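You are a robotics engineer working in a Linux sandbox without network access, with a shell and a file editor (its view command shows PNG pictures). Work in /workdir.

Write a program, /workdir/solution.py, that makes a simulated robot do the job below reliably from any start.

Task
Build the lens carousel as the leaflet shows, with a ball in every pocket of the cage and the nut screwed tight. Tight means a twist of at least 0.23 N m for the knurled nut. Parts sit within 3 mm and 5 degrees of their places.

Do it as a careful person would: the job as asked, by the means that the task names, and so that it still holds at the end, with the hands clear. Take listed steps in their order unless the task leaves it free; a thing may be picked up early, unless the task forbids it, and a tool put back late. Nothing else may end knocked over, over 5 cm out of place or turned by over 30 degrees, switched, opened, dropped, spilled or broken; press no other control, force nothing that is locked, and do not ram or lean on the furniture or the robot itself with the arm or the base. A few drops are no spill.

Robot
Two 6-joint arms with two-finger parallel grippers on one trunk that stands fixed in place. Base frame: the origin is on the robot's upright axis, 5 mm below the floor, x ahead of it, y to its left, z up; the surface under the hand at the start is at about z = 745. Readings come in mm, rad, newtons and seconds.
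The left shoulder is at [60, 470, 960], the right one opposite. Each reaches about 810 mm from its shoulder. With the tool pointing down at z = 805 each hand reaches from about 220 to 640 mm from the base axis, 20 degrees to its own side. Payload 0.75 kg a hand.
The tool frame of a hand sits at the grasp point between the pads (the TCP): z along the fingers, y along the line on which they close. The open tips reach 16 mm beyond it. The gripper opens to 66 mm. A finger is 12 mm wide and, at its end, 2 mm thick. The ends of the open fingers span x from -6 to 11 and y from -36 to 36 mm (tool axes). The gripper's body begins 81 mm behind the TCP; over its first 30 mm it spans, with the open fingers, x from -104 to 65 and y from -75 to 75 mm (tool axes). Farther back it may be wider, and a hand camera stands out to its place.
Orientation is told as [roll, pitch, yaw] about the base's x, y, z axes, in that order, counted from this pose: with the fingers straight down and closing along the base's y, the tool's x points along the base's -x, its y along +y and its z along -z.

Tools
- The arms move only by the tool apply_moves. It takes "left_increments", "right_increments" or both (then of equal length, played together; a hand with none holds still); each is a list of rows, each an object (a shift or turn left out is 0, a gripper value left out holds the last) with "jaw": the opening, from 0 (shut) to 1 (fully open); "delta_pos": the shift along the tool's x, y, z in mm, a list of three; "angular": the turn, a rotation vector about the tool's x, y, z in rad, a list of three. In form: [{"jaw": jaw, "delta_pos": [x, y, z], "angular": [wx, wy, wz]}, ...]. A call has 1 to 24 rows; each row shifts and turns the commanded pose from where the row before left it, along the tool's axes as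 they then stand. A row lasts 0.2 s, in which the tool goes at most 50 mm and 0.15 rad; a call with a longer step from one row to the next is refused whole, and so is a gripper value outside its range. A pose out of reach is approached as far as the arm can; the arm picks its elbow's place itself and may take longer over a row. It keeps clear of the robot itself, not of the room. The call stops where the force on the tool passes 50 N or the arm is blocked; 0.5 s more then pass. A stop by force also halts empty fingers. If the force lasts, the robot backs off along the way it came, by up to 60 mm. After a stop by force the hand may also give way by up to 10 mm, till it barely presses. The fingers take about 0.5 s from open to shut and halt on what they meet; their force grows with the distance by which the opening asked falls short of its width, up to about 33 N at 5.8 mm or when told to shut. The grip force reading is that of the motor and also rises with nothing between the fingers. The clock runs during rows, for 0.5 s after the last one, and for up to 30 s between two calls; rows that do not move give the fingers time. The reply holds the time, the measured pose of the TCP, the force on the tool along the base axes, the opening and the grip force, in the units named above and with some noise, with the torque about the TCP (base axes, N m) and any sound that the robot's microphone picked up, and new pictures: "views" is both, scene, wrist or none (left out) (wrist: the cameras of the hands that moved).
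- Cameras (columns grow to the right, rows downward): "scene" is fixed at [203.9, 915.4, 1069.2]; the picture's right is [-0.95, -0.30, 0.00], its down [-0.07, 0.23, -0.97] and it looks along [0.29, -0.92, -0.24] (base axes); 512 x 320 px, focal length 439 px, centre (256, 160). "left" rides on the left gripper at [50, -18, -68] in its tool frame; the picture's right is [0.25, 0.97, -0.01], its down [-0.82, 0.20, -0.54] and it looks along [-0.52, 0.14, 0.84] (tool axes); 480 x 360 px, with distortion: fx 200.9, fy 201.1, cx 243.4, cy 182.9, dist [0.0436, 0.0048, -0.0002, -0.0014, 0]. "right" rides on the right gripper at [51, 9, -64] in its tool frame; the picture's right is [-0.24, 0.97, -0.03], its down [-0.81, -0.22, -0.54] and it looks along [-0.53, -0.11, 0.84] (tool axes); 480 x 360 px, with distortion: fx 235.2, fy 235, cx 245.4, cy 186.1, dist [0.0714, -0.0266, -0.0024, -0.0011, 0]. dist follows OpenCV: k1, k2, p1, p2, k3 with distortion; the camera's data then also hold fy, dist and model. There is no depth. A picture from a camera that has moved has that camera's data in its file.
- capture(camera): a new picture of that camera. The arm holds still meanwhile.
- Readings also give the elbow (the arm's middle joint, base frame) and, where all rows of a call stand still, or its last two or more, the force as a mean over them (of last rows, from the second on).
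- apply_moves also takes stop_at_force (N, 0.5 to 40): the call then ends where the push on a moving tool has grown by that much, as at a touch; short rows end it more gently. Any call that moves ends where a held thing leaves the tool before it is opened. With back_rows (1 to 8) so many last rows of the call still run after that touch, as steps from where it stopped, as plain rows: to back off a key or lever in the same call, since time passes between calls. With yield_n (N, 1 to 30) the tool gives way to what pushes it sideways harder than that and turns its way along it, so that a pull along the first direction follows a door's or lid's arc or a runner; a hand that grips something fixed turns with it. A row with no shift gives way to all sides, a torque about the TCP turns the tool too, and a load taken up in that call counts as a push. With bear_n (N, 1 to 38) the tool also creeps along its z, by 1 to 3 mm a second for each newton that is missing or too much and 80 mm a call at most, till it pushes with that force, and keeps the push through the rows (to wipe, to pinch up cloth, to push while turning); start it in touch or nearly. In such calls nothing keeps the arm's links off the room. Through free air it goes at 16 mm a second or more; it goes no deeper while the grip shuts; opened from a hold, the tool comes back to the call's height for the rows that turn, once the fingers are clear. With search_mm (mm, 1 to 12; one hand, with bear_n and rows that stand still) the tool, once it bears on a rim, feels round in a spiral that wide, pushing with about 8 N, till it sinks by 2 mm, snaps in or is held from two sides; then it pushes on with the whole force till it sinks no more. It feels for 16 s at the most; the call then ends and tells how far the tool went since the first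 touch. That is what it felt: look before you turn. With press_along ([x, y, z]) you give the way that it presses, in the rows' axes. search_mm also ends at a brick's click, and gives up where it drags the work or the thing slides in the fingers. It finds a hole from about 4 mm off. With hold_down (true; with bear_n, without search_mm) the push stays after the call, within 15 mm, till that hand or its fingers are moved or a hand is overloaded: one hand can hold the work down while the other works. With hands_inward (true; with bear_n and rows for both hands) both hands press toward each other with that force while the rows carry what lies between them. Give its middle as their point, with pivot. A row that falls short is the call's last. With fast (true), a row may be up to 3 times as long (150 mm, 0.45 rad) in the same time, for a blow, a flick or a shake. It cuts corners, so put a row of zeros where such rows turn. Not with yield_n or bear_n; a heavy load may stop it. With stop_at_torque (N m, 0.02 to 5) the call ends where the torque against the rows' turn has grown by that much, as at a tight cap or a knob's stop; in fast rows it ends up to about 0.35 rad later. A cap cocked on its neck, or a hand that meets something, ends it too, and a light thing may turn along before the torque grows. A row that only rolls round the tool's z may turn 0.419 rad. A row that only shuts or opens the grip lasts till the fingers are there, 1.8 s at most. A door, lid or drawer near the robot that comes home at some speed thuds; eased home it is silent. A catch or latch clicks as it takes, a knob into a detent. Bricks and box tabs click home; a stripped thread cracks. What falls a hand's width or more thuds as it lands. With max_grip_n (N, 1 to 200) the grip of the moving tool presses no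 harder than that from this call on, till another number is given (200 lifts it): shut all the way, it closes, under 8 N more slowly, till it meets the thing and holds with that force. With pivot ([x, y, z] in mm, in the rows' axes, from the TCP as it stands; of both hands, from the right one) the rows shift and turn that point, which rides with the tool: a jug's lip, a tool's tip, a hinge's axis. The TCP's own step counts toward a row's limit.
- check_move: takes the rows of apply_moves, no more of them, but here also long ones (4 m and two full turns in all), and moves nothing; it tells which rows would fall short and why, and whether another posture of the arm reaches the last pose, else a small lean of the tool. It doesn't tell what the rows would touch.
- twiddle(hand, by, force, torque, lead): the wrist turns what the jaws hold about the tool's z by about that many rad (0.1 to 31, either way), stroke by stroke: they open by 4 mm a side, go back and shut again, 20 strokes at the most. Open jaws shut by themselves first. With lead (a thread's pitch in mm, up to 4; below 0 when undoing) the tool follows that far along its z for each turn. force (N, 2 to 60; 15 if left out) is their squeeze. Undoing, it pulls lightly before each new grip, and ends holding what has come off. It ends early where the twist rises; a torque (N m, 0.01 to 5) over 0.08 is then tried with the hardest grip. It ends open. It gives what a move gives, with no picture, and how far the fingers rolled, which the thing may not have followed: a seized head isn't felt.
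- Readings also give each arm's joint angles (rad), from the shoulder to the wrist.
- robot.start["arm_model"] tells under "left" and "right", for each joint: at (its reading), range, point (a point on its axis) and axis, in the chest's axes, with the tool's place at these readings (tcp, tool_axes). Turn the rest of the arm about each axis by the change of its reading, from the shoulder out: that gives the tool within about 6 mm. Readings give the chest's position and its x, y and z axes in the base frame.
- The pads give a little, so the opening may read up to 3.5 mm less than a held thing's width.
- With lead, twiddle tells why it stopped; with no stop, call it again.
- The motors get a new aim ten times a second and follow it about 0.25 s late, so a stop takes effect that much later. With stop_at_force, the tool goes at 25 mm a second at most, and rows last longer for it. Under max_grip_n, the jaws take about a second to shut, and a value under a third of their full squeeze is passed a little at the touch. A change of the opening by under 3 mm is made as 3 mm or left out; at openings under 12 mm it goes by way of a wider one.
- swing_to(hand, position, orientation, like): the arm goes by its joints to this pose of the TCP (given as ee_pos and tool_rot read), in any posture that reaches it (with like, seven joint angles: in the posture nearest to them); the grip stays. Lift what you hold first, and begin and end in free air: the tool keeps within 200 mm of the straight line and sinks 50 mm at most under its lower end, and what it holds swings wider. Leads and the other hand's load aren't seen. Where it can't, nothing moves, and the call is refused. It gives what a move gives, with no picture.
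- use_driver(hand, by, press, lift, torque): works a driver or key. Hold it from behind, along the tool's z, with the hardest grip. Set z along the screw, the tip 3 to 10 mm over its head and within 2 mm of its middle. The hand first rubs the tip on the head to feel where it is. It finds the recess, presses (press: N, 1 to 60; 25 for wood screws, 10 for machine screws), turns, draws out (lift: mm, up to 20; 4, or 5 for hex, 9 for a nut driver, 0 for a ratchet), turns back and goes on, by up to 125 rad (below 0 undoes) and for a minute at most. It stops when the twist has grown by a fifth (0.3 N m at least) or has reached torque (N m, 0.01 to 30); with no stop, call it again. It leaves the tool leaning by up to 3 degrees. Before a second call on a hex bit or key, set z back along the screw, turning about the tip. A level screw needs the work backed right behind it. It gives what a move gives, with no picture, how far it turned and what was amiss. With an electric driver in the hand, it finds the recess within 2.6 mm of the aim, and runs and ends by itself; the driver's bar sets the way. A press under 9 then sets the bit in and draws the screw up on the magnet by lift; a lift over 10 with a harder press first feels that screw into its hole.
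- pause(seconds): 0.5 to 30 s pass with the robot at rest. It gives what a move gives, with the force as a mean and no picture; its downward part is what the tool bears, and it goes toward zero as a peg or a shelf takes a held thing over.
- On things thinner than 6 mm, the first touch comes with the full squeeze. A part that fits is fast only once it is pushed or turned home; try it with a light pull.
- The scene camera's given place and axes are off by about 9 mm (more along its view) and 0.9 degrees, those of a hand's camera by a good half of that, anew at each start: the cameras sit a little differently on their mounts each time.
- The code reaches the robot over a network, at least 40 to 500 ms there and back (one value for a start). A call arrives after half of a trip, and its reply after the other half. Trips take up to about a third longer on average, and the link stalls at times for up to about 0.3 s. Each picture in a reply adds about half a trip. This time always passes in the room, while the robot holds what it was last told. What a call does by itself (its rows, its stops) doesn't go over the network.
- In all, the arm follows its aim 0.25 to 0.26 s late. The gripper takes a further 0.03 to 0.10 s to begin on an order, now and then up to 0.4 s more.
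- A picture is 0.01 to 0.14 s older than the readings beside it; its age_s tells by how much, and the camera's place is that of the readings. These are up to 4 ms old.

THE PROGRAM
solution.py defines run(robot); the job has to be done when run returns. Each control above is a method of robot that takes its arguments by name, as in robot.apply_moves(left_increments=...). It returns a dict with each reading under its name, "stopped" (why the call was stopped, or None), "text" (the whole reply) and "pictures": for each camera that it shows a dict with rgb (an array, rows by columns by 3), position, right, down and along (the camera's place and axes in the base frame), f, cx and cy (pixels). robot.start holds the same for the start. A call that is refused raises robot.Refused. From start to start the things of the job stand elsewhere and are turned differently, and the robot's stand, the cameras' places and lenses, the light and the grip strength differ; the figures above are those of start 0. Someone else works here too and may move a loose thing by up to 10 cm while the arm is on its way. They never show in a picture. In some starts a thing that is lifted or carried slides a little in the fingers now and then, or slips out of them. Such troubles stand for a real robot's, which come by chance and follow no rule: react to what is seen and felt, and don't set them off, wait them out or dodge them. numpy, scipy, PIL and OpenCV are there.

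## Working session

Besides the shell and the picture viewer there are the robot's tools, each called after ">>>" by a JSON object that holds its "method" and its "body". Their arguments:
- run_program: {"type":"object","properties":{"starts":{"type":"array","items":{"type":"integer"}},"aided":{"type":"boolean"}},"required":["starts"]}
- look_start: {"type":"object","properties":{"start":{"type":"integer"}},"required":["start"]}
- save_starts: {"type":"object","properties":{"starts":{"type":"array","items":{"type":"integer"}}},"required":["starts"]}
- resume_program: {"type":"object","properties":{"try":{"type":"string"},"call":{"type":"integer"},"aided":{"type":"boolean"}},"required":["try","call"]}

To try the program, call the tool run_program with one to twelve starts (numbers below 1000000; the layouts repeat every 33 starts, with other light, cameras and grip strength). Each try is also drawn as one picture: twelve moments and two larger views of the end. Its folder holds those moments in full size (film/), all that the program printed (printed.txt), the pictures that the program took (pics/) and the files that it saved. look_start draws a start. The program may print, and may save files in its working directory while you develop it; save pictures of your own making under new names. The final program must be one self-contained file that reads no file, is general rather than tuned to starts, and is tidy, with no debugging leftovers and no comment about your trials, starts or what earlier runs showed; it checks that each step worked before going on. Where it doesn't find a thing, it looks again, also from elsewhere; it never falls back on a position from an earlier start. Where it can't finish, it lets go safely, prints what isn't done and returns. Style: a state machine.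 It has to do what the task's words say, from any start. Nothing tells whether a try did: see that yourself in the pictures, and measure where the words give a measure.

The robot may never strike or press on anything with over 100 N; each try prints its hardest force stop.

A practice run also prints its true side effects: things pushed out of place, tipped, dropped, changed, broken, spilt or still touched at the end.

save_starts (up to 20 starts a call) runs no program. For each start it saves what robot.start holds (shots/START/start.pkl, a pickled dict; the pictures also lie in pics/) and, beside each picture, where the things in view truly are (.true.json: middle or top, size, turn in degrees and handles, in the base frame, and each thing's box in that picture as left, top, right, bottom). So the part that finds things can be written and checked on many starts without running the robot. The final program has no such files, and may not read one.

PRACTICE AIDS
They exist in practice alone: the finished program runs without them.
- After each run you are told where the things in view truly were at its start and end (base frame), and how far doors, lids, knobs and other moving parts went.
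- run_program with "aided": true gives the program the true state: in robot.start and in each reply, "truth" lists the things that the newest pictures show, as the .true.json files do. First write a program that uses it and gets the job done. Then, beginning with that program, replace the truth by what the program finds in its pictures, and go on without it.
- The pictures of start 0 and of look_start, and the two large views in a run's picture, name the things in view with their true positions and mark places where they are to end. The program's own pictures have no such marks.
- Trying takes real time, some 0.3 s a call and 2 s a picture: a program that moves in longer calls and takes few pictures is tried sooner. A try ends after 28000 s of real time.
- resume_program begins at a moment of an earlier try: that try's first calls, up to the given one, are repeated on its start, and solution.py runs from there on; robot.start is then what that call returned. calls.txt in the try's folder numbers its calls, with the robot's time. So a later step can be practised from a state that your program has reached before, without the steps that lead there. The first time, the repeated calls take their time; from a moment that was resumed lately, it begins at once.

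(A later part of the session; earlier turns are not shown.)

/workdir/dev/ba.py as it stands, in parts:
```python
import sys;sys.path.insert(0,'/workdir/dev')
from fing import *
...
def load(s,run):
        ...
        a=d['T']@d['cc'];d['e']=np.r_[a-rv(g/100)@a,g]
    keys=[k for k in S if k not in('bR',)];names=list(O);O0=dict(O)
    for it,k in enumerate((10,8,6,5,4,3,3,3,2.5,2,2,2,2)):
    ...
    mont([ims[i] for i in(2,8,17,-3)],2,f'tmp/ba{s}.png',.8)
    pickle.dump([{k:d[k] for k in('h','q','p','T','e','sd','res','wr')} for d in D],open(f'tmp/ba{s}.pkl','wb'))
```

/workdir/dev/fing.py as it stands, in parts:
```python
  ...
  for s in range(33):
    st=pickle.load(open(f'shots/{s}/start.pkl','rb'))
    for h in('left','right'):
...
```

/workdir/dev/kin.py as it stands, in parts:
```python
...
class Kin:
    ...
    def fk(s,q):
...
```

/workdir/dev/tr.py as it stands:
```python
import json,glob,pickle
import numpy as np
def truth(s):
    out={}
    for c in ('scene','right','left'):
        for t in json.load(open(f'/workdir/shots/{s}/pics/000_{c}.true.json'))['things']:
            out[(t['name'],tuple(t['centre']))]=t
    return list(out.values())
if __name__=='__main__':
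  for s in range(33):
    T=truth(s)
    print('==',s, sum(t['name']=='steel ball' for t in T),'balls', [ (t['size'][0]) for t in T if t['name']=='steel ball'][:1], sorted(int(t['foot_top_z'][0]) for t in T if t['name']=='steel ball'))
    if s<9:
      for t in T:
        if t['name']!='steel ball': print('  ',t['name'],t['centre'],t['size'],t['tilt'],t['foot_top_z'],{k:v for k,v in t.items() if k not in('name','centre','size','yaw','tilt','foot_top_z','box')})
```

```bash
cd /workdir; export OMP_NUM_THREADS=1; python3 - <<'E'
import sys;sys.path.insert(0,'dev')
from tr import *
from collections import defaultdict
A=defaultdict(list)
for s in range(33):
    T=truth(s);b=[t for t in T if 'base' in t['name']][0];sc=b['size'][0]/170
    for t in T: A[t['name']].append([*(np.array(t['size'])/sc),(t['foot_top_z'][0]-b['foot_top_z'][0])/sc,(t['foot_top_z'][1]-t['foot_top_z'][0])/sc,t['tilt']])
for k,v in A.items(): v=np.array(v);print(k,len(v),v.mean(0).round(2),sorted(set(v[:,3].round().astype(int).tolist())))
E
sed -i "s/not in('bR',)/not in('bR','sh','rh','uh','cH','dH','pH','wh','nh','pR')/" dev/ba.py; python3 dev/ba.py 1 &  python3 dev/ba.py 3 4; wait;  python3 -c "
import pickle,numpy as np
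np.set_printoptions(precision=1,suppress=True,linewidth=200)
for d in pickle.load(open('tmp/ba4.pkl','rb')): print(d['h'][0],d['q'],d['e'][:3],d['e'][3:],d['T'].T@d['e'][3:],'sd %.1f'%d['sd'][:3].max())"
```

```text
spindle base 33 [170.   170.    83.5    0.    83.47   0.  ] [0]
grooved race 33 [112.01 110.39   5.95  17.07   5.91   0.  ] [16, 17, 18]
bronze bush 33 [16.02 16.02 43.53  7.97 43.44  0.  ] [0, 8, 9, 10]
ball cage 33 [114.26 115.93  13.08   6.99  16.39   1.3 ] [-4, -3, -2, 8, 9, 10]
steel ball 296 [16.02 16.02 16.02  8.84 16.43  5.7 ] [-6, -5, -4, -3, -2, -1, 0, 3, 4, 5, 6, 7, 8, 9, 10, 13, 14, 15]
thrust disc 33 [112.01 112.01  11.47   9.06  11.47   0.  ] [8, 9, 10]
acacia platter 33 [170.   170.    25.51   9.06  25.59   0.  ] [8, 9, 10]
brass washer 31 [27.97 27.97  2.98 16.03  3.    0.  ] [15, 16, 17]
knurled nut 3 [32.26 30.24 15.79  9.4  15.8   0.  ] [9, 10]
1 1.076470588235294 0.24999999460484373 bR=85.0 bh=15.0 oR=32.4 oh=22.4 sr=3.7 sh=83.5 rR=55.8 rr=33.5 rh=6.0 uR=7.4 ur=4.0 uh=43.5 cR=58.0 ch=4.6 cHR=13.9 cr=8.2 cH=13.0 dR=56.0 dh=1.8 dHR=13.7 dr=8.3 dH=11.5 pR=85.0 ph=11.7 pHR=22.8 pr=7.5 pH=25.4 wR=13.7 wr=4.8 wh=3.0 nR=16.0 nr=4.0 nh=16.0
3 1.0529411764705883 0.24999999549735497 bR=85.0 bh=13.6 oR=32.8 oh=21.0 sr=3.3 sh=83.5 rR=55.9 rr=33.0 rh=6.0 uR=7.4 ur=3.1 uh=43.5 cR=58.6 ch=4.3 cHR=13.9 cr=7.2 cH=13.0 dR=55.8 dh=1.3 dHR=13.9 dr=8.4 dH=11.5 pR=85.0 ph=11.7 pHR=21.5 pr=8.1 pH=25.4 wR=13.4 wr=4.7 wh=3.0 nR=15.2 nr=3.4 nh=16.0
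4 0.9823529411764705 0.2499999949926756 bR=85.0 bh=14.9 oR=32.6 oh=22.2 sr=3.6 sh=83.5 rR=56.2 rr=33.6 rh=6.0 uR=7.5 ur=3.9 uh=43.5 cR=58.3 ch=4.4 cHR=13.9 cr=8.1 cH=13.0 dR=56.1 dh=2.2 dHR=13.9 dr=8.3 dH=11.5 pR=85.0 ph=11.2 pHR=21.8 pr=7.7 pH=25.4 wR=13.8 wr=4.8 wh=3.0 nR=15.9 nr=3.9 nh=16.0
r [ 0.9  0.5  1.5 -0.1  1.4 -0. ] [1.3 3.6 1. ] [-1.2 -5.1  1.7] [ 5.2 -1.9 -0.2] sd 0.3
r [ 0.9  0.4  1.6 -0.   1.3  0.2] [1.3 3.1 0.6] [-1.5 -4.9  1.9] [ 4.5 -2.8 -1. ] sd 0.3
r [ 1.1  0.2  2.  -0.3  0.9  1.3] [-0.4  8.3  2.3] [ 0.4 -4.   3.1] [-1.4 -4.1 -2.7] sd 0.3
r [0.8 0.4 1.3 0.1 1.7 0.4] [ 0.6  1.7 -0.8] [-2.5 -5.2  0.2] [ 4.2 -3.9  1. ] sd 0.6
r [ 0.7 -0.1  2.1 -0.1  0.9  0.3] [1.2 3.7 2.7] [-1.6 -3.9  1.9] [ 2.5 -2.9 -2.6] sd 0.7
r [0.5 0.4 1.4 0.1 1.4 0.7] [-0.   1.3 -0.7] [-3.7 -4.2  0.7] [ 3.  -4.8 -0.4] sd 1.0
r [ 0.5  0.   2.   0.1  1.  -0.4] [0.4 2.5 0.6] [-3.6 -3.   1.4] [ 4.3  0.4 -2.3] sd 0.7
r [ 0.6 -0.1  2.1 -0.1  0.8  0.4] [0.5 3.5 2.1] [-1.8 -3.6  2.1] [ 2.1 -2.7 -3. ] sd 0.6
r [ 0.3  0.3  1.8 -0.1  1.2 -0.2] [ 2.2 -0.1  0.9] [-4.  -2.5  2.6] [ 5.  -0.5 -1.8] sd 0.8
r [ 0.2  0.3  1.7  0.   1.4 -0.3] [ 1.5 -1.  -0.2] [-5.4 -2.   1.7] [ 5.9  0.6 -0.4] sd 1.1
r [0.1 0.1 1.8 0.1 1.3 0.7] [ 0.3 -2.  -0.3] [-4.9 -2.4  1.4] [ 3.1 -4.5 -1.2] sd 2.5
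r [0.1 0.1 1.7 0.1 1.4 0.4] [ 0.7 -1.  -0.5] [-5.7 -2.   0.8] [ 4.9 -3.5 -0.2] sd 2.6
r [ 0.7 -0.2  2.3  0.   1.   0.7] [1.6 3.1 1.3] [-2.2 -4.2  1.8] [ 2.4 -3.8 -2.4] sd 0.4
r [ 0.6 -0.   1.9  0.1  1.4  0.3] [ 1.7  0.  -0.8] [-4.  -3.9  0.8] [ 4.8 -2.9 -0.2] sd 0.7
r [ 0.8 -0.1  2.3 -0.1  0.9  0.5] [1.6 4.3 1.6] [-1.2 -4.1  2.5] [ 2.4 -3.4 -2.6] sd 0.3
r [ 1.1 -0.2  2.5 -0.5  0.7  1.4] [-0.8  9.5  3.1] [ 0.7 -3.4  3.7] [-1.7 -3.5 -3.2] sd 0.3
r [ 1.   0.6  1.  -0.1  1.4  1.1] [-0.4  5.4  2.9] [-0.8 -5.3 -0. ] [ 0.1 -5.4  0.1] sd 0.6
r [ 0.8  0.6  1.2  0.   1.3 -0.1] [-0.4  3.9  1.3] [-1.6 -4.4  0.3] [ 4.4 -1.3 -0.9] sd 0.5
r [ 0.9  0.6  1.1 -0.1  1.3  0.7] [-1.   5.9  3.3] [-1.  -5.1  0.3] [ 2.3 -4.6 -0.5] sd 0.6
r [ 1.   0.5  1.4 -0.2  1.1  0.6] [-1.7  7.2  3.3] [-0.6 -4.7  0.9] [ 2.4 -3.9 -1.5] sd 0.6
l [ 0.1  0.2  1.8  0.2  1.  -0.5] [-2.5  0.8  0.9] [-0.1 -3.6 -0.6] [-1.6 -3.1  1.1] sd 9.6
l [0.3 0.6 1.1 0.  1.5 0.7] [-2.3 -3.3 -0.1] [ 0.9 -3.6 -0.1] [ 0.8 -3.6  0.1] sd 2.1
l [ 0.4  0.1  1.8 -0.1  1.   0.3] [-3.1 -2.8  3.6] [ 0.5 -2.9 -2.7] [-0.4 -2.9  2.6] sd 12.9
l [ 0.3  0.4  1.6 -0.   1.  -0.1] [-2.2 -1.1  0.5] [-0.5 -3.6 -0.6] [-0.7 -3.5  0.7] sd 6.7
l [ 0.3  0.3  1.8  0.   0.7 -0. ] [-2.2 -1.7  4.5] [ 0.5 -2.2 -1.1] [-0.7 -2.   1.3] sd 8.0
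l [ 0.3  0.4  1.3 -0.   1.5  0. ] [-2.2 -1.1 -0.5] [-0.6 -3.5 -0.3] [-0.4 -3.5  0.1] sd 6.6
l [ 0.9  0.6  1.3  0.1  0.9 -0.1] [-2.2 -3.4  2. ] [-1.7 -2.9 -1.1] [-0.9 -3.   1.7] sd 0.4
l [ 0.9  0.6  1.1  0.1  1.1 -0.1] [-1.5 -3.9  2.8] [-1.5 -2.6 -1.1] [-1.  -2.6  1.6] sd 0.4
l [ 1.2  0.6  1.  -0.4  1.3  1.3] [-4.6 -5.2  2.1] [-2.1 -1.7 -2. ] [ 2.7 -1.7  1.1] sd 0.6
l [ 0.9  0.6  1.3 -0.   0.9 -0.1] [-2.3 -4.3  2.6] [-1.6 -2.7 -1.4] [-1.  -2.9  1.7] sd 0.4
l [ 1.1  0.8  0.8 -0.2  1.4  0.8] [-2.3 -4.2  1.4] [-2.2 -2.  -1.8] [ 1.9 -2.5  1.4] sd 0.5
l [ 1.   0.7  1.2 -0.1  0.9  0.4] [-2.5 -4.2  2. ] [-2.2 -2.2 -1.9] [ 0.8 -3.2  1.6] sd 0.4
l [ 1.1  0.6  1.3 -0.3  1.   0.6] [-2.8 -5.4  2.6] [-1.8 -1.4 -2.3] [ 1.4 -2.4  1.7] sd 0.5
l [ 1.1  0.8  1.  -0.3  1.2  1.3] [-3.4 -5.1  1.7] [-2.1 -1.9 -2.4] [ 3.  -1.5  1.5] sd 0.4
l [ 1.1  0.8  0.9 -0.2  1.4  1.1] [-4.6 -0.3 -3.3] [-4.9 -3.6 -2.1] [ 5.1 -3.7  1.1] sd 0.7
l [ 1.   0.6  1.1 -0.1  1.3  0.6] [-2.1 -3.9  2. ] [-2.2 -1.8 -1.8] [ 1.4 -2.7  1.5] sd 0.7
```

View /workdir/tmp/ba4.png

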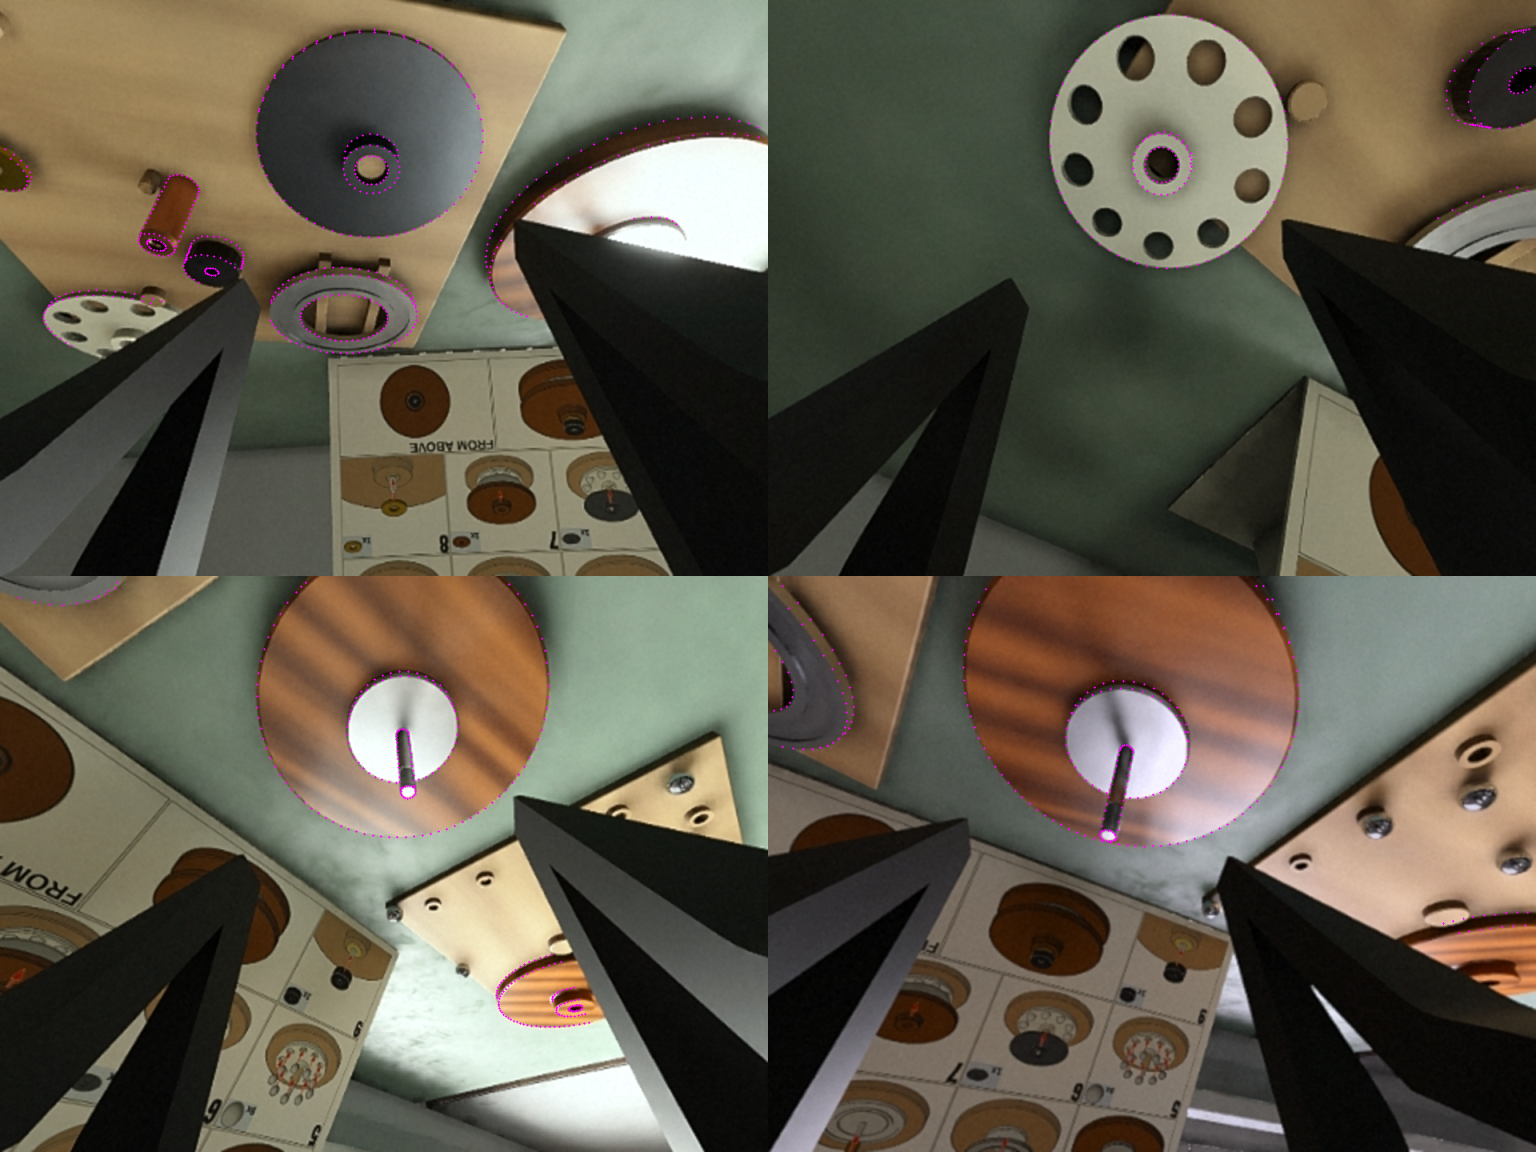

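```bash
cd /workdir
cat > tmp/t.py <<'E'
import sys;sys.path.insert(0,'/workdir/dev')
from kin import *
import pickle
from tr import truth
np.set_printoptions(precision=1,suppress=True,linewidth=200)
print([(s,t['name'][-4:],t['tilt']) for s in range(33) for t in truth(s) if t['tilt'] and 'steel' not in t['name']])
for s in(1,3,4):
  st=pickle.load(open(f'shots/{s}/start.pkl','rb'))
  for h in('right','left'):
    K=Kin(st,h);D=[d for d in pickle.load(open(f'tmp/ba{s}.pkl','rb')) if d['h']==h and d['sd'][:3].max()<1.5]
    B={k:[] for k in('off','grav','wt','wr','tt','tr')};E=[]
    for d in D:
        p,R,J=K.fk(d['q']);J=J*np.r_[[.01]*3,[1]*3][:,None]
        ms=[(1,(K.P[1]+K.P[2])/2,1.3),(2,(K.P[2]+K.P[4])/2,1.2),(3,K.P[4],.4),(5,p-R[:,2]*110,.9)]
        tau=np.array([sum(m*9.8*np.cross(c-K.P[j],[0,0,-1e-3])@K.A[j] for l,c,m in ms if l>=j) for j in range(6)])
        B['off'].append(J);B['grav'].append((J*tau)[:,[1,2,4]]);Z=np.zeros((3,3))
        B['wt'].append(np.vstack([np.eye(3),Z]));B['wr'].append(np.vstack([np.cross(np.eye(3),p-K.P[1]).T/100,np.eye(3)]));B['tt'].append(np.vstack([R,Z]));B['tr'].append(np.vstack([Z,R]));E.append(d['e'])
    E=np.concatenate(E)
    for use in(['off'],['off','wt'],['off','grav'],['off','grav','wt'],['off','tt','tr'],['off','grav','tt','tr'],['off','grav','wt','tt','tr','wr']):
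        A=np.hstack([np.vstack(B[k]) for k in use]);w0=np.tile([1,1,1,2,2,2.],len(D));w=w0
        for i in range(20):
            x=np.linalg.solve((A*w[:,None]**2).T@A+.02*np.eye(A.shape[1]),(A*w[:,None]**2).T@E);r=(E-A@x).reshape(-1,6);w=w0/np.repeat(np.sqrt(1+(r**2).sum(1)/2),6)
        print(s,h[0],len(D),'+'.join(use).ljust(22),(np.median(abs(r),0)*1.48),x if len(use) in(2,6) else '')
E
python3 tmp/t.py
```

```text
[(12, 'cage', 6), (20, 'cage', 8), (23, 'cage', 7), (27, 'cage', 8), (28, 'cage', 7), (31, 'cage', 7)]
1 r 18 off                    [0.9 1.  1.  0.3 0.3 0.2] 
1 r 18 off+wt                 [0.6 0.8 0.8 0.3 0.3 0.2] [ 2.4  0.4 -0.2 -7.1  0.4 -0.6  0.1  2.9 -0.6]
1 r 18 off+grav               [0.9 1.  1.  0.3 0.4 0.2] [ 2.7  1.7 -1.4 -7.1  0.5 -0.3 -0.1  0.1  0.4]
1 r 18 off+grav+wt            [0.4 0.7 0.7 0.2 0.4 0.2] 
1 r 18 off+tt+tr              [0.7 0.6 1.  0.3 0.3 0.2] 
1 r 18 off+grav+tt+tr         [0.6 0.6 0.7 0.3 0.4 0.2] 
1 r 18 off+grav+wt+tt+tr+wr   [0.4 0.3 0.3 0.2 0.2 0.1] [ 1.1  1.3 -0.7 -6.6  0.3 -0.4 -0.   0.1 -0.5  0.5  2.1 -1.4  0.4  0.5 -1.6 -0.2  0.  -0.4 -0.3 -0.7  1.1]
1 l 10 off                    [0.5 1.6 1.  0.3 0.3 0.7] 
1 l 10 off+wt                 [0.8 0.8 0.4 0.3 0.4 0.5] [-0.5 -1.4  0.7  2.4  4.1 -5.9  7.3  1.3 -5.5]
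1 l 10 off+grav               [0.6 1.5 0.6 0.3 0.3 0.6] [-1.7  1.5  0.2  2.4  3.3 -7.1 -0.1 -0.1 -0.4]
1 l 10 off+grav+wt            [0.8 0.9 0.4 0.2 0.4 0.4] 
1 l 10 off+tt+tr              [0.7 1.9 0.9 0.3 0.3 0.6] 
1 l 10 off+grav+tt+tr         [0.8 1.6 0.6 0.4 0.3 0.6] 
1 l 10 off+grav+wt+tt+tr+wr   [0.4 0.4 0.2 0.2 0.3 0.5] [-0.4 -4.4  2.   2.8  4.1 -3.2  0.  -0.1 -1.2  8.  -1.7 -3.   1.2  0.7  1.5  0.5 -0.2  3.2  2.3  1.   0.4]
3 r 18 off                    [1.1 2.4 2.1 0.9 0.9 0.3] 
3 r 18 off+wt                 [0.8 0.8 0.4 0.4 0.3 0.2] [ 1.9  1.  -1.4 -4.7  8.3  4.1 13.   0.5  0.4]
3 r 18 off+grav               [1.4 2.2 1.6 0.6 0.7 0.4] [ 0.1  6.3 -4.8 -4.6  9.5  2.1 -0.2 -0.2  0.1]
3 r 18 off+grav+wt            [0.6 0.8 0.5 0.3 0.3 0.2] 
3 r 18 off+tt+tr              [0.7 2.4 1.8 0.2 0.3 0.1] 
3 r 18 off+grav+tt+tr         [0.8 2.5 1.8 0.3 0.4 0.1] 
3 r 18 off+grav+wt+tt+tr+wr   [0.4 0.8 0.5 0.2 0.4 0.2] [ 0.9  0.7 -1.3 -5.   8.6  2.1 -0.  -0.1  0.2 12.4  1.1 -0.8 -0.1  0.  -1.5 -0.7 -0.   2.1 -0.8  0.6  0.9]
3 l 14 off                    [0.5 0.5 0.6 0.4 0.7 0.1] 
3 l 14 off+wt                 [0.7 0.2 0.7 0.4 0.5 0.3] [-1.8 -0.4  0.6  5.1  1.5  0.4  2.7  1.   1.3]
3 l 14 off+grav               [0.6 0.4 0.6 0.6 0.5 0.1] [-2.2 -1.1  0.8  5.2  2.  -0.1  0.1 -0.2  1.3]
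3 l 14 off+grav+wt            [0.8 0.3 0.6 0.5 0.5 0.2] 
3 l 14 off+tt+tr              [0.5 0.2 0.6 0.5 0.5 0.2] 
3 l 14 off+grav+tt+tr         [0.5 0.3 0.5 0.7 0.5 0.2] 
3 l 14 off+grav+wt+tt+tr+wr   [0.6 0.5 0.3 0.3 0.3 0.2] [-1.  -3.8 -0.2  4.7  2.   0.1  0.   0.2  1.3  3.2 -2.   1.4  1.1  0.6  0.6  0.3 -0.6 -0.1  1.7  2.2  1. ]
4 r 18 off                    [0.8 1.2 0.3 0.3 0.2 0.1] 
4 r 18 off+wt                 [0.3 0.7 0.3 0.3 0.3 0.1] [ 1.7  0.  -0.5 -5.  -1.3  2.2 -3.6  2.  -0.3]
4 r 18 off+grav               [0.9 1.2 0.2 0.3 0.2 0.1] [ 2.6 -0.3  0.7 -5.  -1.6  3.1 -0.  -0.1  0.1]
4 r 18 off+grav+wt            [0.4 0.7 0.2 0.3 0.2 0.1] 
4 r 18 off+tt+tr              [0.5 1.2 0.4 0.4 0.2 0.1] 
4 r 18 off+grav+tt+tr         [0.4 1.2 0.4 0.2 0.2 0.1] 
4 r 18 off+grav+wt+tt+tr+wr   [0.3 0.6 0.2 0.3 0.1 0.1] [ 0.9  0.   0.  -5.5 -1.1  1.2 -0.  -0.2  0.1 -3.8  2.1  0.1  0.8  0.1 -0.1 -0.3 -0.1  1.2 -0.3  0.7  0.9]
4 l 10 off                    [0.6 0.6 0.6 0.3 0.3 0.1] 
4 l 10 off+wt                 [0.6 0.5 0.4 0.3 0.3 0.1] [ 0.6  0.2 -0.5 -0.7 -2.7 -0.7 -4.1  2.3 -0. ]
4 l 10 off+grav               [0.5 0.6 0.4 0.3 0.3 0.2] [ 1.  -2.4  2.5 -0.9 -3.5 -0.1  0.1 -0.  -1.4]
4 l 10 off+grav+wt            [0.5 0.4 0.3 0.2 0.3 0.2] 
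4 l 10 off+tt+tr              [0.7 0.6 0.7 0.3 0.3 0.1] 
4 l 10 off+grav+tt+tr         [0.7 0.5 0.3 0.3 0.3 0.1] 
4 l 10 off+grav+wt+tt+tr+wr   [0.6 0.4 0.4 0.3 0.2 0.2] [ 0.2 -0.7  1.8 -0.8 -2.7 -0.4  0.1 -0.4 -0.4 -4.9  1.2 -0.6  0.2  0.2  0.6  0.2  0.3  0.4 -0.1 -0.2 -0.2]
```

```bash
cd /workdir
cat > dev/arm0.py <<'E'
import numpy as np, cv2, pickle, time, os, sys
from scipy.spatial.transform import Rotation
np.set_printoptions(precision=1,suppress=True,linewidth=200)
LOG=open('log.txt','w'); CALLS=[]
def log(*a): print(*a,file=LOG,flush=True)
DOWN=np.diag([-1.,1,-1]); UP=np.array([0,0,1.]); JOINTS=[0,1,3,4,5,6]
def turn(v): return cv2.Rodrigues(np.asarray(v,float))[0]
def rotvec(R): return Rotation.from_matrix(R).as_rotvec()
def att(az,lean=0): return turn([0,0,az])@turn([0,-lean,0])@DOWN
class Arm:
    def __init__(s,robot,side):
        s.robot=robot;s.side=side;st=robot.start;m=st['arm_model'][side];c=np.array(st['chest position'])
        s.at=np.array(m['at'])[JOINTS];s.pt=np.array(m['point'])[JOINTS]+c;s.ax=np.array(m['axis'])[JOINTS];s.ax/=np.linalg.norm(s.ax,axis=1)[:,None]
        s.tcp=np.array(m['tcp'])+c;s.R=Rotation.from_matrix(np.array(m['tool_axes']).T).as_matrix()
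        s.err=np.zeros(9);s.read(st);s.aim=s.chain(s.q)[:2];s.band=np.array([2,14,7,3,5,5])*1e-3;s.bias=np.array([0,-5,0,-4,0,2])*1e-3;s.lead=np.zeros(6)
    def chain(s,q):
        R=np.eye(3);t=np.zeros(3);P=[];A=[]
        for o,a,d in zip(s.pt,s.ax,q-s.at):
            P.append(R@o+t);A.append(R@a);Q=turn(a*d);t=t+R@(o-Q@o);R=R@Q
        p=R@s.tcp+t
        return p,R@s.R,np.vstack([np.cross(A,p-np.array(P)).T,np.array(A).T])
    TIP=np.array([2.8,0,16])
    def pose(s,q=None):
        p,R,_=s.chain((s.q if q is None else q)+s.err[:6]);return p+s.err[6:]+R@s.TIP,R
    def solve(s,p,R,q):
        q=q+s.err[:6];p=p-s.err[6:]-R@s.TIP
        for i in range(30):
            a,A,J=s.chain(q);d=np.linalg.solve(J,np.r_[p-a,rotvec(R@A.T)]);q=q+d*min(1,.3/(abs(d).max()+1e-9));q[2]=max(q[2],.3)
            if abs(d).max()<1e-6: return q-s.err[:6]
        raise ValueError('reach')
    def read(s,o):
        s.last=o;h=s.side;q=np.array(o[h+'_joint angles'])[JOINTS];a,A,J=s.chain(q)
        R=Rotation.from_euler('xyz',o[h+'_tool_rot']).as_matrix()@DOWN;w=np.r_[[1/.1]*3,[1/5e-4]*3];J=J*w[:,None]
        s.q=q+np.linalg.solve(J.T@J+np.eye(6)/5e-4**2,J.T@(w*np.r_[o[h+'_ee_pos']-a,rotvec(R@A.T)]));s.width=o[h+'_grip_width'];s.force=np.array(o[h+'_force'])
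    def call(s,name,**k):
        o=getattr(s.robot,name)(**k);CALLS.append((name,k,o))
        if name!='capture':
            s.read(o);x={a:b for a,b in o.items() if not a.startswith(('left_','right_','chest','t','pict')) and 'joints allow' not in a and b}
            if x: log('   extra',x)
        return o
    def send(s,us,jaw=None,**k):
        rows=[]
        for u in us:
            p,R,_=s.chain(u);a,A=s.aim;rows.append({'delta_pos':(A.T@(p-a)).tolist(),'angular':rotvec(A.T@R).tolist()});s.aim=(p,R)
        if jaw is not None: rows[0]['jaw']=jaw
        s.u=us[-1]
        for i in range(0,len(rows),24): o=s.call('apply_moves',**{s.side+'_increments':rows[i:i+24]},**k)
        return o
    def move(s,p,R=None,step=35,learn=.6,jaw=None,quiet=False,**k):
        a,A=s.pose();R=s.goal[1] if R is None else R;p=np.array(p,float);w=rotvec(R@A.T);n=int(np.ceil(max(np.linalg.norm(p-a)/step,np.linalg.norm(w)/.11)));q=s.q;us=[]
        for t in np.arange(1,n+1)/n:
            q1=s.solve(a+(p-a)*t,turn(w*t)@A,q);s.lead=np.clip(s.lead+(q1-q)/1e-3,-1,1);q=q1;us.append(q+s.bias+s.lead*s.band)
        s.send(us,jaw,**k);s.bias=s.bias+learn*(q-s.q);s.goal=(p,R)
        if not quiet: log(s.side[0],'move',p,'err',s.pose()[0]-p,(s.q-q)*1e3,'F',s.force,'w',s.width)
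    def grip(s,j,n=1,**k):
        o=s.call('apply_moves',**{s.side+'_increments':[{'jaw':j}]*n},**k);log('grip',j,s.width,o[s.side+'_finger_force'],s.pose()[0])
    def truth(s,n): return [(t['centre'],t['tilt'],t['yaw'],t['foot_top_z']) for t in s.last['truth'] if n in t['name']]
    def snap(s): return s.call('capture',camera=s.side)
E
cat dev/arm0.py > solution.py; cat >> solution.py <<'E'
def run(robot):
    a=Arm(robot,'right');a.err=np.r_[np.array([1.7,0,-.5,-5,-1.3,2.2])/100,-3.6,2,-.3]
    R=att(.87);P=np.array([400,-50,860.]);a.move(P,R);rng=np.random.default_rng(0)
    for k in range(4):
        p=P+rng.uniform(-10,10,3);log('iter')
        for i in range(6):a.move(p)
    for k in range(2):
        p=P+rng.uniform(-10,10,3);log('repeat')
        for i in range(6):a.move(p+[-3,-3,8],quiet=True,learn=0);a.move(p,step=3 if k else 30,learn=0)
    for amp,n in((1.6,12),(2.2,22),(3,10)):
      log('ring',amp,n)
      for i in range(8):
        p=P+rng.uniform(-4,4,3);q=a.solve(p,R,a.q)
        a.send([q+a.bias+a.band*amp*(1-j/n)*(-1)**j for j in range(n+1)]);log(a.pose()[0]-p,(a.q-q)*1e3)
    a.move([428,-30,840],R,jaw=.5);a.move([428,-30,800]);a.move([428,-30,775]);a.move([428,-30,775]);a.snap();a.grip(0,2);log(a.truth('base'));a.snap()
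    for x in(420,410,400,390,370,350):
        a.move([x,-30,775],step=5);log(a.truth('base'))
    for z in(780,785,790,790,790,790,775,775,775):
        a.move([350,-30,z],step=5);log(a.truth('base'))
    a.snap();a.grip(.5);a.move([350,-30,860]);log(a.truth('base'))
    pickle.dump(CALLS,open('log.pkl','wb'))
E
```

```text
(no output)
```

>>> {"method": "run_program", "body": {"starts": [4], "aided": true}}

```text
start 4: the program crashed; ended at 120 s after 66 calls; force stops 0; side effects: none; picture: runs/006_start4/film.png
truly, at the start (base frame, mm): spindle base middle [428.0, -30.0, 782.0], turned -87.0 degrees; grooved race middle [438.0, -224.0, 760.0], turned 79.0 degrees; bronze bush middle [307.0, -267.0, 771.0], turned 121.0 degrees; ball cage middle [422.0, -400.0, 756.0], turned 171.0 degrees; steel ball middle [398.0, 155.0, 758.0], turned 91.0 degrees; steel ball middle [562.0, 79.0, 758.0], turned -178.0 degrees; steel ball middle [360.0, 240.0, 758.0], turned 33.0 degrees; steel ball middle [591.0, 200.0, 758.0], turned 92.0 degrees; steel ball middle [342.0, 135.0, 758.0], turned -36.0 degrees; steel ball middle [428.0, 121.0, 763.0], turned -21.0 degrees; steel ball middle [374.0, 314.0, 762.0], turned -175.0 degrees; steel ball middle [431.0, 222.0, 758.0], turned -41.0 degrees; steel ball middle [364.0, 205.0, 758.0], turned 61.0 degrees; thrust disc middle [317.0, -166.0, 755.0], turned 32.0 degrees; acacia platter middle [549.0, 339.0, 762.0], turned 133.0 degrees; knurled nut middle [357.0, -281.0, 758.0], turned 37.0 degrees
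truly, at the end (base frame, mm): spindle base middle [428.0, -30.0, 782.0], turned -87.0 degrees; grooved race middle [438.0, -224.0, 760.0], turned 79.0 degrees; bronze bush middle [307.0, -267.0, 771.0], turned 121.0 degrees; ball cage middle [422.0, -400.0, 756.0], turned 171.0 degrees; steel ball middle [398.0, 155.0, 758.0], turned 91.0 degrees; steel ball middle [562.0, 79.0, 758.0], turned -178.0 degrees; steel ball middle [360.0, 240.0, 758.0], turned 33.0 degrees; steel ball middle [591.0, 200.0, 758.0], turned 92.0 degrees; steel ball middle [342.0, 135.0, 758.0], turned -36.0 degrees; steel ball middle [428.0, 121.0, 763.0], turned -21.0 degrees; steel ball middle [374.0, 314.0, 762.0], turned -175.0 degrees; steel ball middle [431.0, 222.0, 758.0], turned -41.0 degrees; steel ball middle [364.0, 205.0, 758.0], turned 61.0 degrees; thrust disc middle [317.0, -166.0, 755.0], turned 32.0 degrees; acacia platter middle [549.0, 339.0, 762.0], turned 133.0 degrees; knurled nut middle [357.0, -281.0, 758.0], turned 37.0 degrees
Traceback (most recent call last):
  File "solution.py", line 72, in run
    a.send([q+a.bias+a.band*amp*(1-j/n)*(-1)**j for j in range(n+1)]);log(a.pose()[0]-p,(a.q-q)*1e3)
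    ~~~~~~^^^^^^^^^^^^^^^^^^^^^^^^^^^^^^^^^^^^^^^^^^^^^^^^^^^^^^^^^^^
  File "solution.py", line 47, in send
    for i in range(0,len(rows),24): o=s.call('apply_moves',**{s.side+'_increments':rows[i:i+24]},**k)
                                      ~~~~~~^^^^^^^^^^^^^^^^^^^^^^^^^^^^^^^^^^^^^^^^^^^^^^^^^^^^^^^^^
  File "solution.py", line 36, in call
    o=getattr(s.robot,name)(**k);CALLS.append((name,k,o))
Refused: row 2 steps farther than a row can; nothing moved
```

```bash
cd /workdir; cat runs/006_start4/log.txt | sed 's/r move//; s/  */ /g'
```

```text
 [400. -50. 860.] err [-0.6 -4.1 -2.7] [-0.1 -1.7 12.7 -9.8 1.1 -3.6] F [-1.6 -1.6 1.4] w 66.0
iter
 [402.7 -54.6 850.8] err [ 1.6 -1.8 -1.8] [-3.2 1.5 3.2 -3.2 -3.7 0.1] F [ 0.6 -0.3 0.9] w 66.0
 [402.7 -54.6 850.8] err [-0.5 0.2 0.5] [ 0.8 1.2 -3.7 0.3 4.8 -0.1] F [ 2.3 1.6 -0.5] w 66.0
 [402.7 -54.6 850.8] err [-0.5 0.8 -0.7] [ 1.6 1.3 -0.2 0.3 -1.8 0.6] F [ 3.6 5.2 -0.2] w 66.0
 [402.7 -54.6 850.8] err [-1.8 -0.5 -1.5] [1.8 1.8 2. 0.4 3.3 0.8] F [ 0.1 1.1 -0.7] w 66.0
 [402.7 -54.6 850.8] err [1.8 3.7 3.3] [ 1.7 1.9 -14.8 0.3 0.1 0.2] F [ 1.1 0.6 -1. ] w 66.0
 [402.7 -54.6 850.8] err [-1.4 -0.4 -2.7] [ 1.3 -0.9 11. 0.6 -8.6 3.3] F [ 3.8 5.1 -1.3] w 66.0
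iter
 [390.3 -43.7 868.3] err [-2. -0. -2.] [ 3.8 0.9 5.2 -2.5 -1.3 5.5] F [ 0.4 0.8 -1.9] w 66.0
 [390.3 -43.7 868.3] err [ 0.1 -0.7 1.5] [-1.2 0.3 -5.6 0.4 9.2 2.5] F [ 1.7 0.3 -2.6] w 66.0
 [390.3 -43.7 868.3] err [ 0.7 -0.2 0.1] [-1.3 -0.1 -0.2 0.6 -1. 1.1] F [ 4.1 5.5 -0.2] w 66.0
 [390.3 -43.7 868.3] err [ 0.8 -0.2 -0.8] [-1.5 -0.4 3.4 0.4 -5.6 -4. ] F [ 4. 6.2 -0.3] w 66.0
 [390.3 -43.7 868.3] err [ 2.3 -0.1 3.4] [ -1.6 -0.3 -11. -4.7 7.5 5.6] F [-0.7 -1. -1.9] w 66.0
 [390.3 -43.7 868.3] err [-0.3 -0. -1.6] [-0.2 -0. 5.4 1.5 -5.9 -0.5] F [ 3.8 3.6 -0.2] w 66.0
iter
 [402.1 -45.4 860.9] err [ 0.5 -1. 1.7] [-2.3 -3.5 0.8 1.2 2.6 -8.8] F [-3.9 -3.7 -0.4] w 66.0
 [402.1 -45.4 860.9] err [1.7 1.6 1.2] [ -0.2 8.8 -20.3 -0.8 10.5 2.1] F [-3.4 -4.4 0.1] w 66.0
 [402.1 -45.4 860.9] err [-1.2 -0.5 -2.6] [ 1.5 -2.1 12.6 -0.6 -9.5 -1.1] F [ 5.7 5.1 -0.5] w 66.0
 [402.1 -45.4 860.9] err [-1.3 -0.3 -0.2] [ 1.7 -2.6 5.6 -0.5 -0.9 1.2] F [-2.2 -3.2 -1.1] w 66.0
 [402.1 -45.4 860.9] err [0.2 0.1 1.5] [-0.4 -1.9 -1.5 0.4 1.9 -0.8] F [-3.5 -4.3 0.2] w 66.0
 [402.1 -45.4 860.9] err [0.8 0.7 0.8] [-0.4 -0. -2.9 0.4 -1.1 -0.9] F [-1.7 -2. 1.3] w 66.0
iter
 [408.7 -43.7 850.1] err [ 1.9 -0.3 0.7] [ -3.5 5.6 -12.8 1.3 8.7 -3.8] F [-3.7 -3.7 0.7] w 66.0
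 [408.7 -43.7 850.1] err [-0.6 -0. -2.1] [ 1.9 5.7 -3.4 -3.2 3.2 9.6] F [ 5.8 6. -1. ] w 66.0
 [408.7 -43.7 850.1] err [-0.2 -0.1 -1.6] [-0.3 2. 1.6 1.4 -2.2 -3.5] F [4.9 4.8 0. ] w 66.0
 [408.7 -43.7 850.1] err [-0.4 0.1 0.7] [ 0. 2.5 -7.1 1.8 8.6 0.9] F [-0.3 0. -1.8] w 66.0
 [408.7 -43.7 850.1] err [ 1. 0.1 -0.8] [-1.4 1.8 -0.7 0.2 -3.5 1. ] F [5.5 5.5 0. ] w 66.0
 [408.7 -43.7 850.1] err [-0.7 -2.5 -0.6] [-0.4 -3.8 9.1 -3.8 1.5 -2.1] F [ 2.6 3.1 -1.2] w 66.0
repeat
 [407.1 -59.3 864.6] err [1.2 1.3 2.5] [ -1.1 -7.3 4.8 2.4 -11.2 0. ] F [-2.9 -3.5 0.1] w 66.0
 [407.1 -59.3 864.6] err [-0.3 -0.7 1.5] [-1. -7.4 8.5 1.2 -4.2 -4.1] F [-2.6 -4.5 0. ] w 66.0
 [407.1 -59.3 864.6] err [-0. 0.1 2. ] [ 0. -6.4 4.9 0.2 -3.5 0.5] F [-4. -3.9 0.3] w 66.0
 [407.1 -59.3 864.6] err [ 0.1 -0. 0.7] [ 0.3 -2.6 2.4 -1.2 -2.2 -1.2] F [-3.3 -3.8 0.7] w 66.0
 [407.1 -59.3 864.6] err [1.6 2.3 3.1] [ 0.2 0.4 -11.3 0.8 1.3 0.7] F [-2.8 -3.7 -0.3] w 66.0
 [407.1 -59.3 864.6] err [-0. -0.5 4.7] [ 0.5 -18.3 17.7 -2.8 -13. 4.8] F [-3. -4.2 -0.2] w 66.0
repeat
 [393.5 -42.7 860.8] err [-0.8 1.3 2.3] [ 2.1 -4.2 0. 1.4 -0.8 -2.7] F [-3.7 -4.2 -0.4] w 66.0
 [393.5 -42.7 860.8] err [1.5 0.4 1.2] [-1.8 -1.5 -1.3 0.5 -3.5 4.3] F [-3.8 -4.7 -0.3] w 66.0
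 [393.5 -42.7 860.8] err [-0.2 1.7 2.2] [ 2.8 -5.1 1.9 -1.7 -5.5 -2.2] F [-3.2 -4.4 -0.1] w 66.0
 [393.5 -42.7 860.8] err [0.8 2.6 2.2] [ 2.6 -1.7 -4.3 -1.9 -5.3 1.2] F [-3.4 -4.1 0.6] w 66.0
 [393.5 -42.7 860.8] err [0.4 2.7 1.8] [ 1.6 -0.9 -4.3 2.5 -5.2 2.8] F [-3.2 -3.7 0.2] w 66.0
 [393.5 -42.7 860.8] err [-0.3 -1.3 2.3] [-1.7 -9.2 9.4 1.7 -2. -0.2] F [-3.2 -4.2 0.3] w 66.0
ring 1.6 12
[-1.3 -0.5 -4.3] [ 0.6 0.2 14.5 1.7 -13.6 -3.4]
[-0.3 1.8 1.5] [ 1.8 -0.1 -4.9 2. 0.6 -0.7]
[-0.2 2.2 2.7] [ 2.5 -1.7 -6.2 0.8 1.2 0.6]
[1.1 2.1 3.7] [ 0.2 -6.4 -0.8 1.9 -6.8 0. ]
[-0.4 1.6 -2.9] [ 1.1 3. 4.2 3.7 -11.4 -1.7]
[-0.8 2.1 0.4] [ 2.8 -0.1 -1.1 2. -3.7 -1.3]
[-1. 2.8 1.4] [ 4.4 -2.4 -0.5 0.4 -5.5 4.6]
[-0.1 1.2 -1. ] [ 1.1 4.4 -4.8 1.3 0.2 -1.4]
ring 2.2 22
[-3.7 0.9 -4.5] [ 5.5 -0. 15.5 1.9 -12.3 2.9]
[-0.3 2.5 5.1] [ 2.5 -8.9 -1. 2.2 -2.8 3.5]
[-0.4 1.5 1.7] [ 1.4 -4.3 2.1 2.2 -5.2 2.6]
[-0.9 2. -0.5] [ 2.7 2.1 -2.1 2.1 -2.8 1.7]
[0. 3.8 3.2] [ 3. -3.7 -4.1 3.5 -6.7 1.4]
[-1.2 3.9 1.6] [ 5.4 -0.1 -5.4 2.4 -3.3 2.5]
[-0.9 3.7 2.7] [ 4.9 -5. -0.3 2. -7.9 3. ]
[-0.7 2.8 1.9] [ 3.3 1. -8.2 2.4 1.9 2.9]
ring 3 10
```

```bash
cd /workdir; cat dev/arm0.py > solution.py; cat >> solution.py <<'E'
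def run(robot):
    a=Arm(robot,'right');a.err=np.r_[np.array([1.7,0,-.5,-5,-1.3,2.2])/100,-3.6,2,-.3]
    R=att(.87);P=np.array([400,-50,860.]);a.move(P,R)
    def seq(nm,rows,n=14,**k):
        out=[];F=[];c=0;p0=a.aim[0]
        for i in range(n):
            o=a.call('apply_moves',right_increments=rows,**k) if rows else a.call('pause',seconds=.6)
            for r in rows:a.aim=(a.aim[0]+a.aim[1]@r.get('delta_pos',[0,0,0]),a.aim[1])
            out.append(a.aim[1].T@(o['right_ee_pos']-a.aim[0]));F.append(a.aim[1].T@o.get('right_mean force',o['right_force']))
        log(nm);log(np.array(out).T);log(np.array(F).T[:2])
    seq('pause',[]);seq('zero',[{'delta_pos':[0,0,0]}]*3);seq('tiny',[{'delta_pos':[0,.01,0]}])
    seq('y.5',[{'delta_pos':[0,.5,0]}]);seq('y-3+still',[{'delta_pos':[0,-3,0]}]+[{'delta_pos':[0,0,0]}]*3);seq('y 6x.5',[{'delta_pos':[0,.5,0]}]*6)
    seq('y-3 stopf',[{'delta_pos':[0,-3,0]}],stop_at_force=30)
    a.move([428,-30,840],R,jaw=.5);a.move([428,-30,800]);a.move([428,-30,775]);a.move([428,-30,775]);a.snap();a.grip(0,2);log(a.truth('base'));a.snap()
    for x in(420,410,400,390,370,350):
        a.move([x,-30,775],step=5);log(a.truth('base'))
    for z in(780,785,790,790,790,790,775,775,775):
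        a.move([350,-30,z],step=5);log(a.truth('base'))
    a.snap();a.grip(.5);a.move([350,-30,860]);log(a.truth('base'))
    pickle.dump(CALLS,open('log.pkl','wb'))
E
```

```text
(no output)
```

>>> {"method": "run_program", "body": {"starts": [4], "aided": true}}

```text
start 4: the program ran to its end; ended at 154 s after 124 calls; force stops 0; side effects: none; picture: runs/007_start4/film.png
truly, at the start (base frame, mm): spindle base middle [428.0, -30.0, 782.0], turned -87.0 degrees; grooved race middle [438.0, -224.0, 760.0], turned 79.0 degrees; bronze bush middle [307.0, -267.0, 771.0], turned 121.0 degrees; ball cage middle [422.0, -400.0, 756.0], turned 171.0 degrees; steel ball middle [398.0, 155.0, 758.0], turned 91.0 degrees; steel ball middle [562.0, 79.0, 758.0], turned -178.0 degrees; steel ball middle [360.0, 240.0, 758.0], turned 33.0 degrees; steel ball middle [591.0, 200.0, 758.0], turned 92.0 degrees; steel ball middle [342.0, 135.0, 758.0], turned -36.0 degrees; steel ball middle [428.0, 121.0, 763.0], turned -21.0 degrees; steel ball middle [374.0, 314.0, 762.0], turned -175.0 degrees; steel ball middle [431.0, 222.0, 758.0], turned -41.0 degrees; steel ball middle [364.0, 205.0, 758.0], turned 61.0 degrees; thrust disc middle [317.0, -166.0, 755.0], turned 32.0 degrees; acacia platter middle [549.0, 339.0, 762.0], turned 133.0 degrees; knurled nut middle [357.0, -281.0, 758.0], turned 37.0 degrees
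truly, at the end (base frame, mm): spindle base middle [353.0, -27.0, 782.0], turned -71.0 degrees; grooved race middle [435.0, -230.0, 760.0], turned 81.0 degrees; bronze bush middle [305.0, -278.0, 771.0], turned 123.0 degrees; ball cage middle [425.0, -406.0, 756.0], turned 174.0 degrees; steel ball middle [398.0, 155.0, 758.0], turned 91.0 degrees; steel ball middle [562.0, 79.0, 758.0], turned -178.0 degrees; steel ball middle [360.0, 240.0, 758.0], turned 33.0 degrees; steel ball middle [591.0, 200.0, 758.0], turned 92.0 degrees; steel ball middle [342.0, 135.0, 758.0], turned -36.0 degrees; steel ball middle [428.0, 121.0, 763.0], turned -21.0 degrees; steel ball middle [374.0, 314.0, 762.0], turned -175.0 degrees; steel ball middle [431.0, 222.0, 758.0], turned -41.0 degrees; steel ball middle [364.0, 205.0, 758.0], turned 61.0 degrees; thrust disc middle [311.0, -177.0, 755.0], turned 34.0 degrees; acacia platter middle [549.0, 339.0, 762.0], turned 133.0 degrees; knurled nut middle [356.0, -290.0, 758.0], turned 39.0 degrees
```

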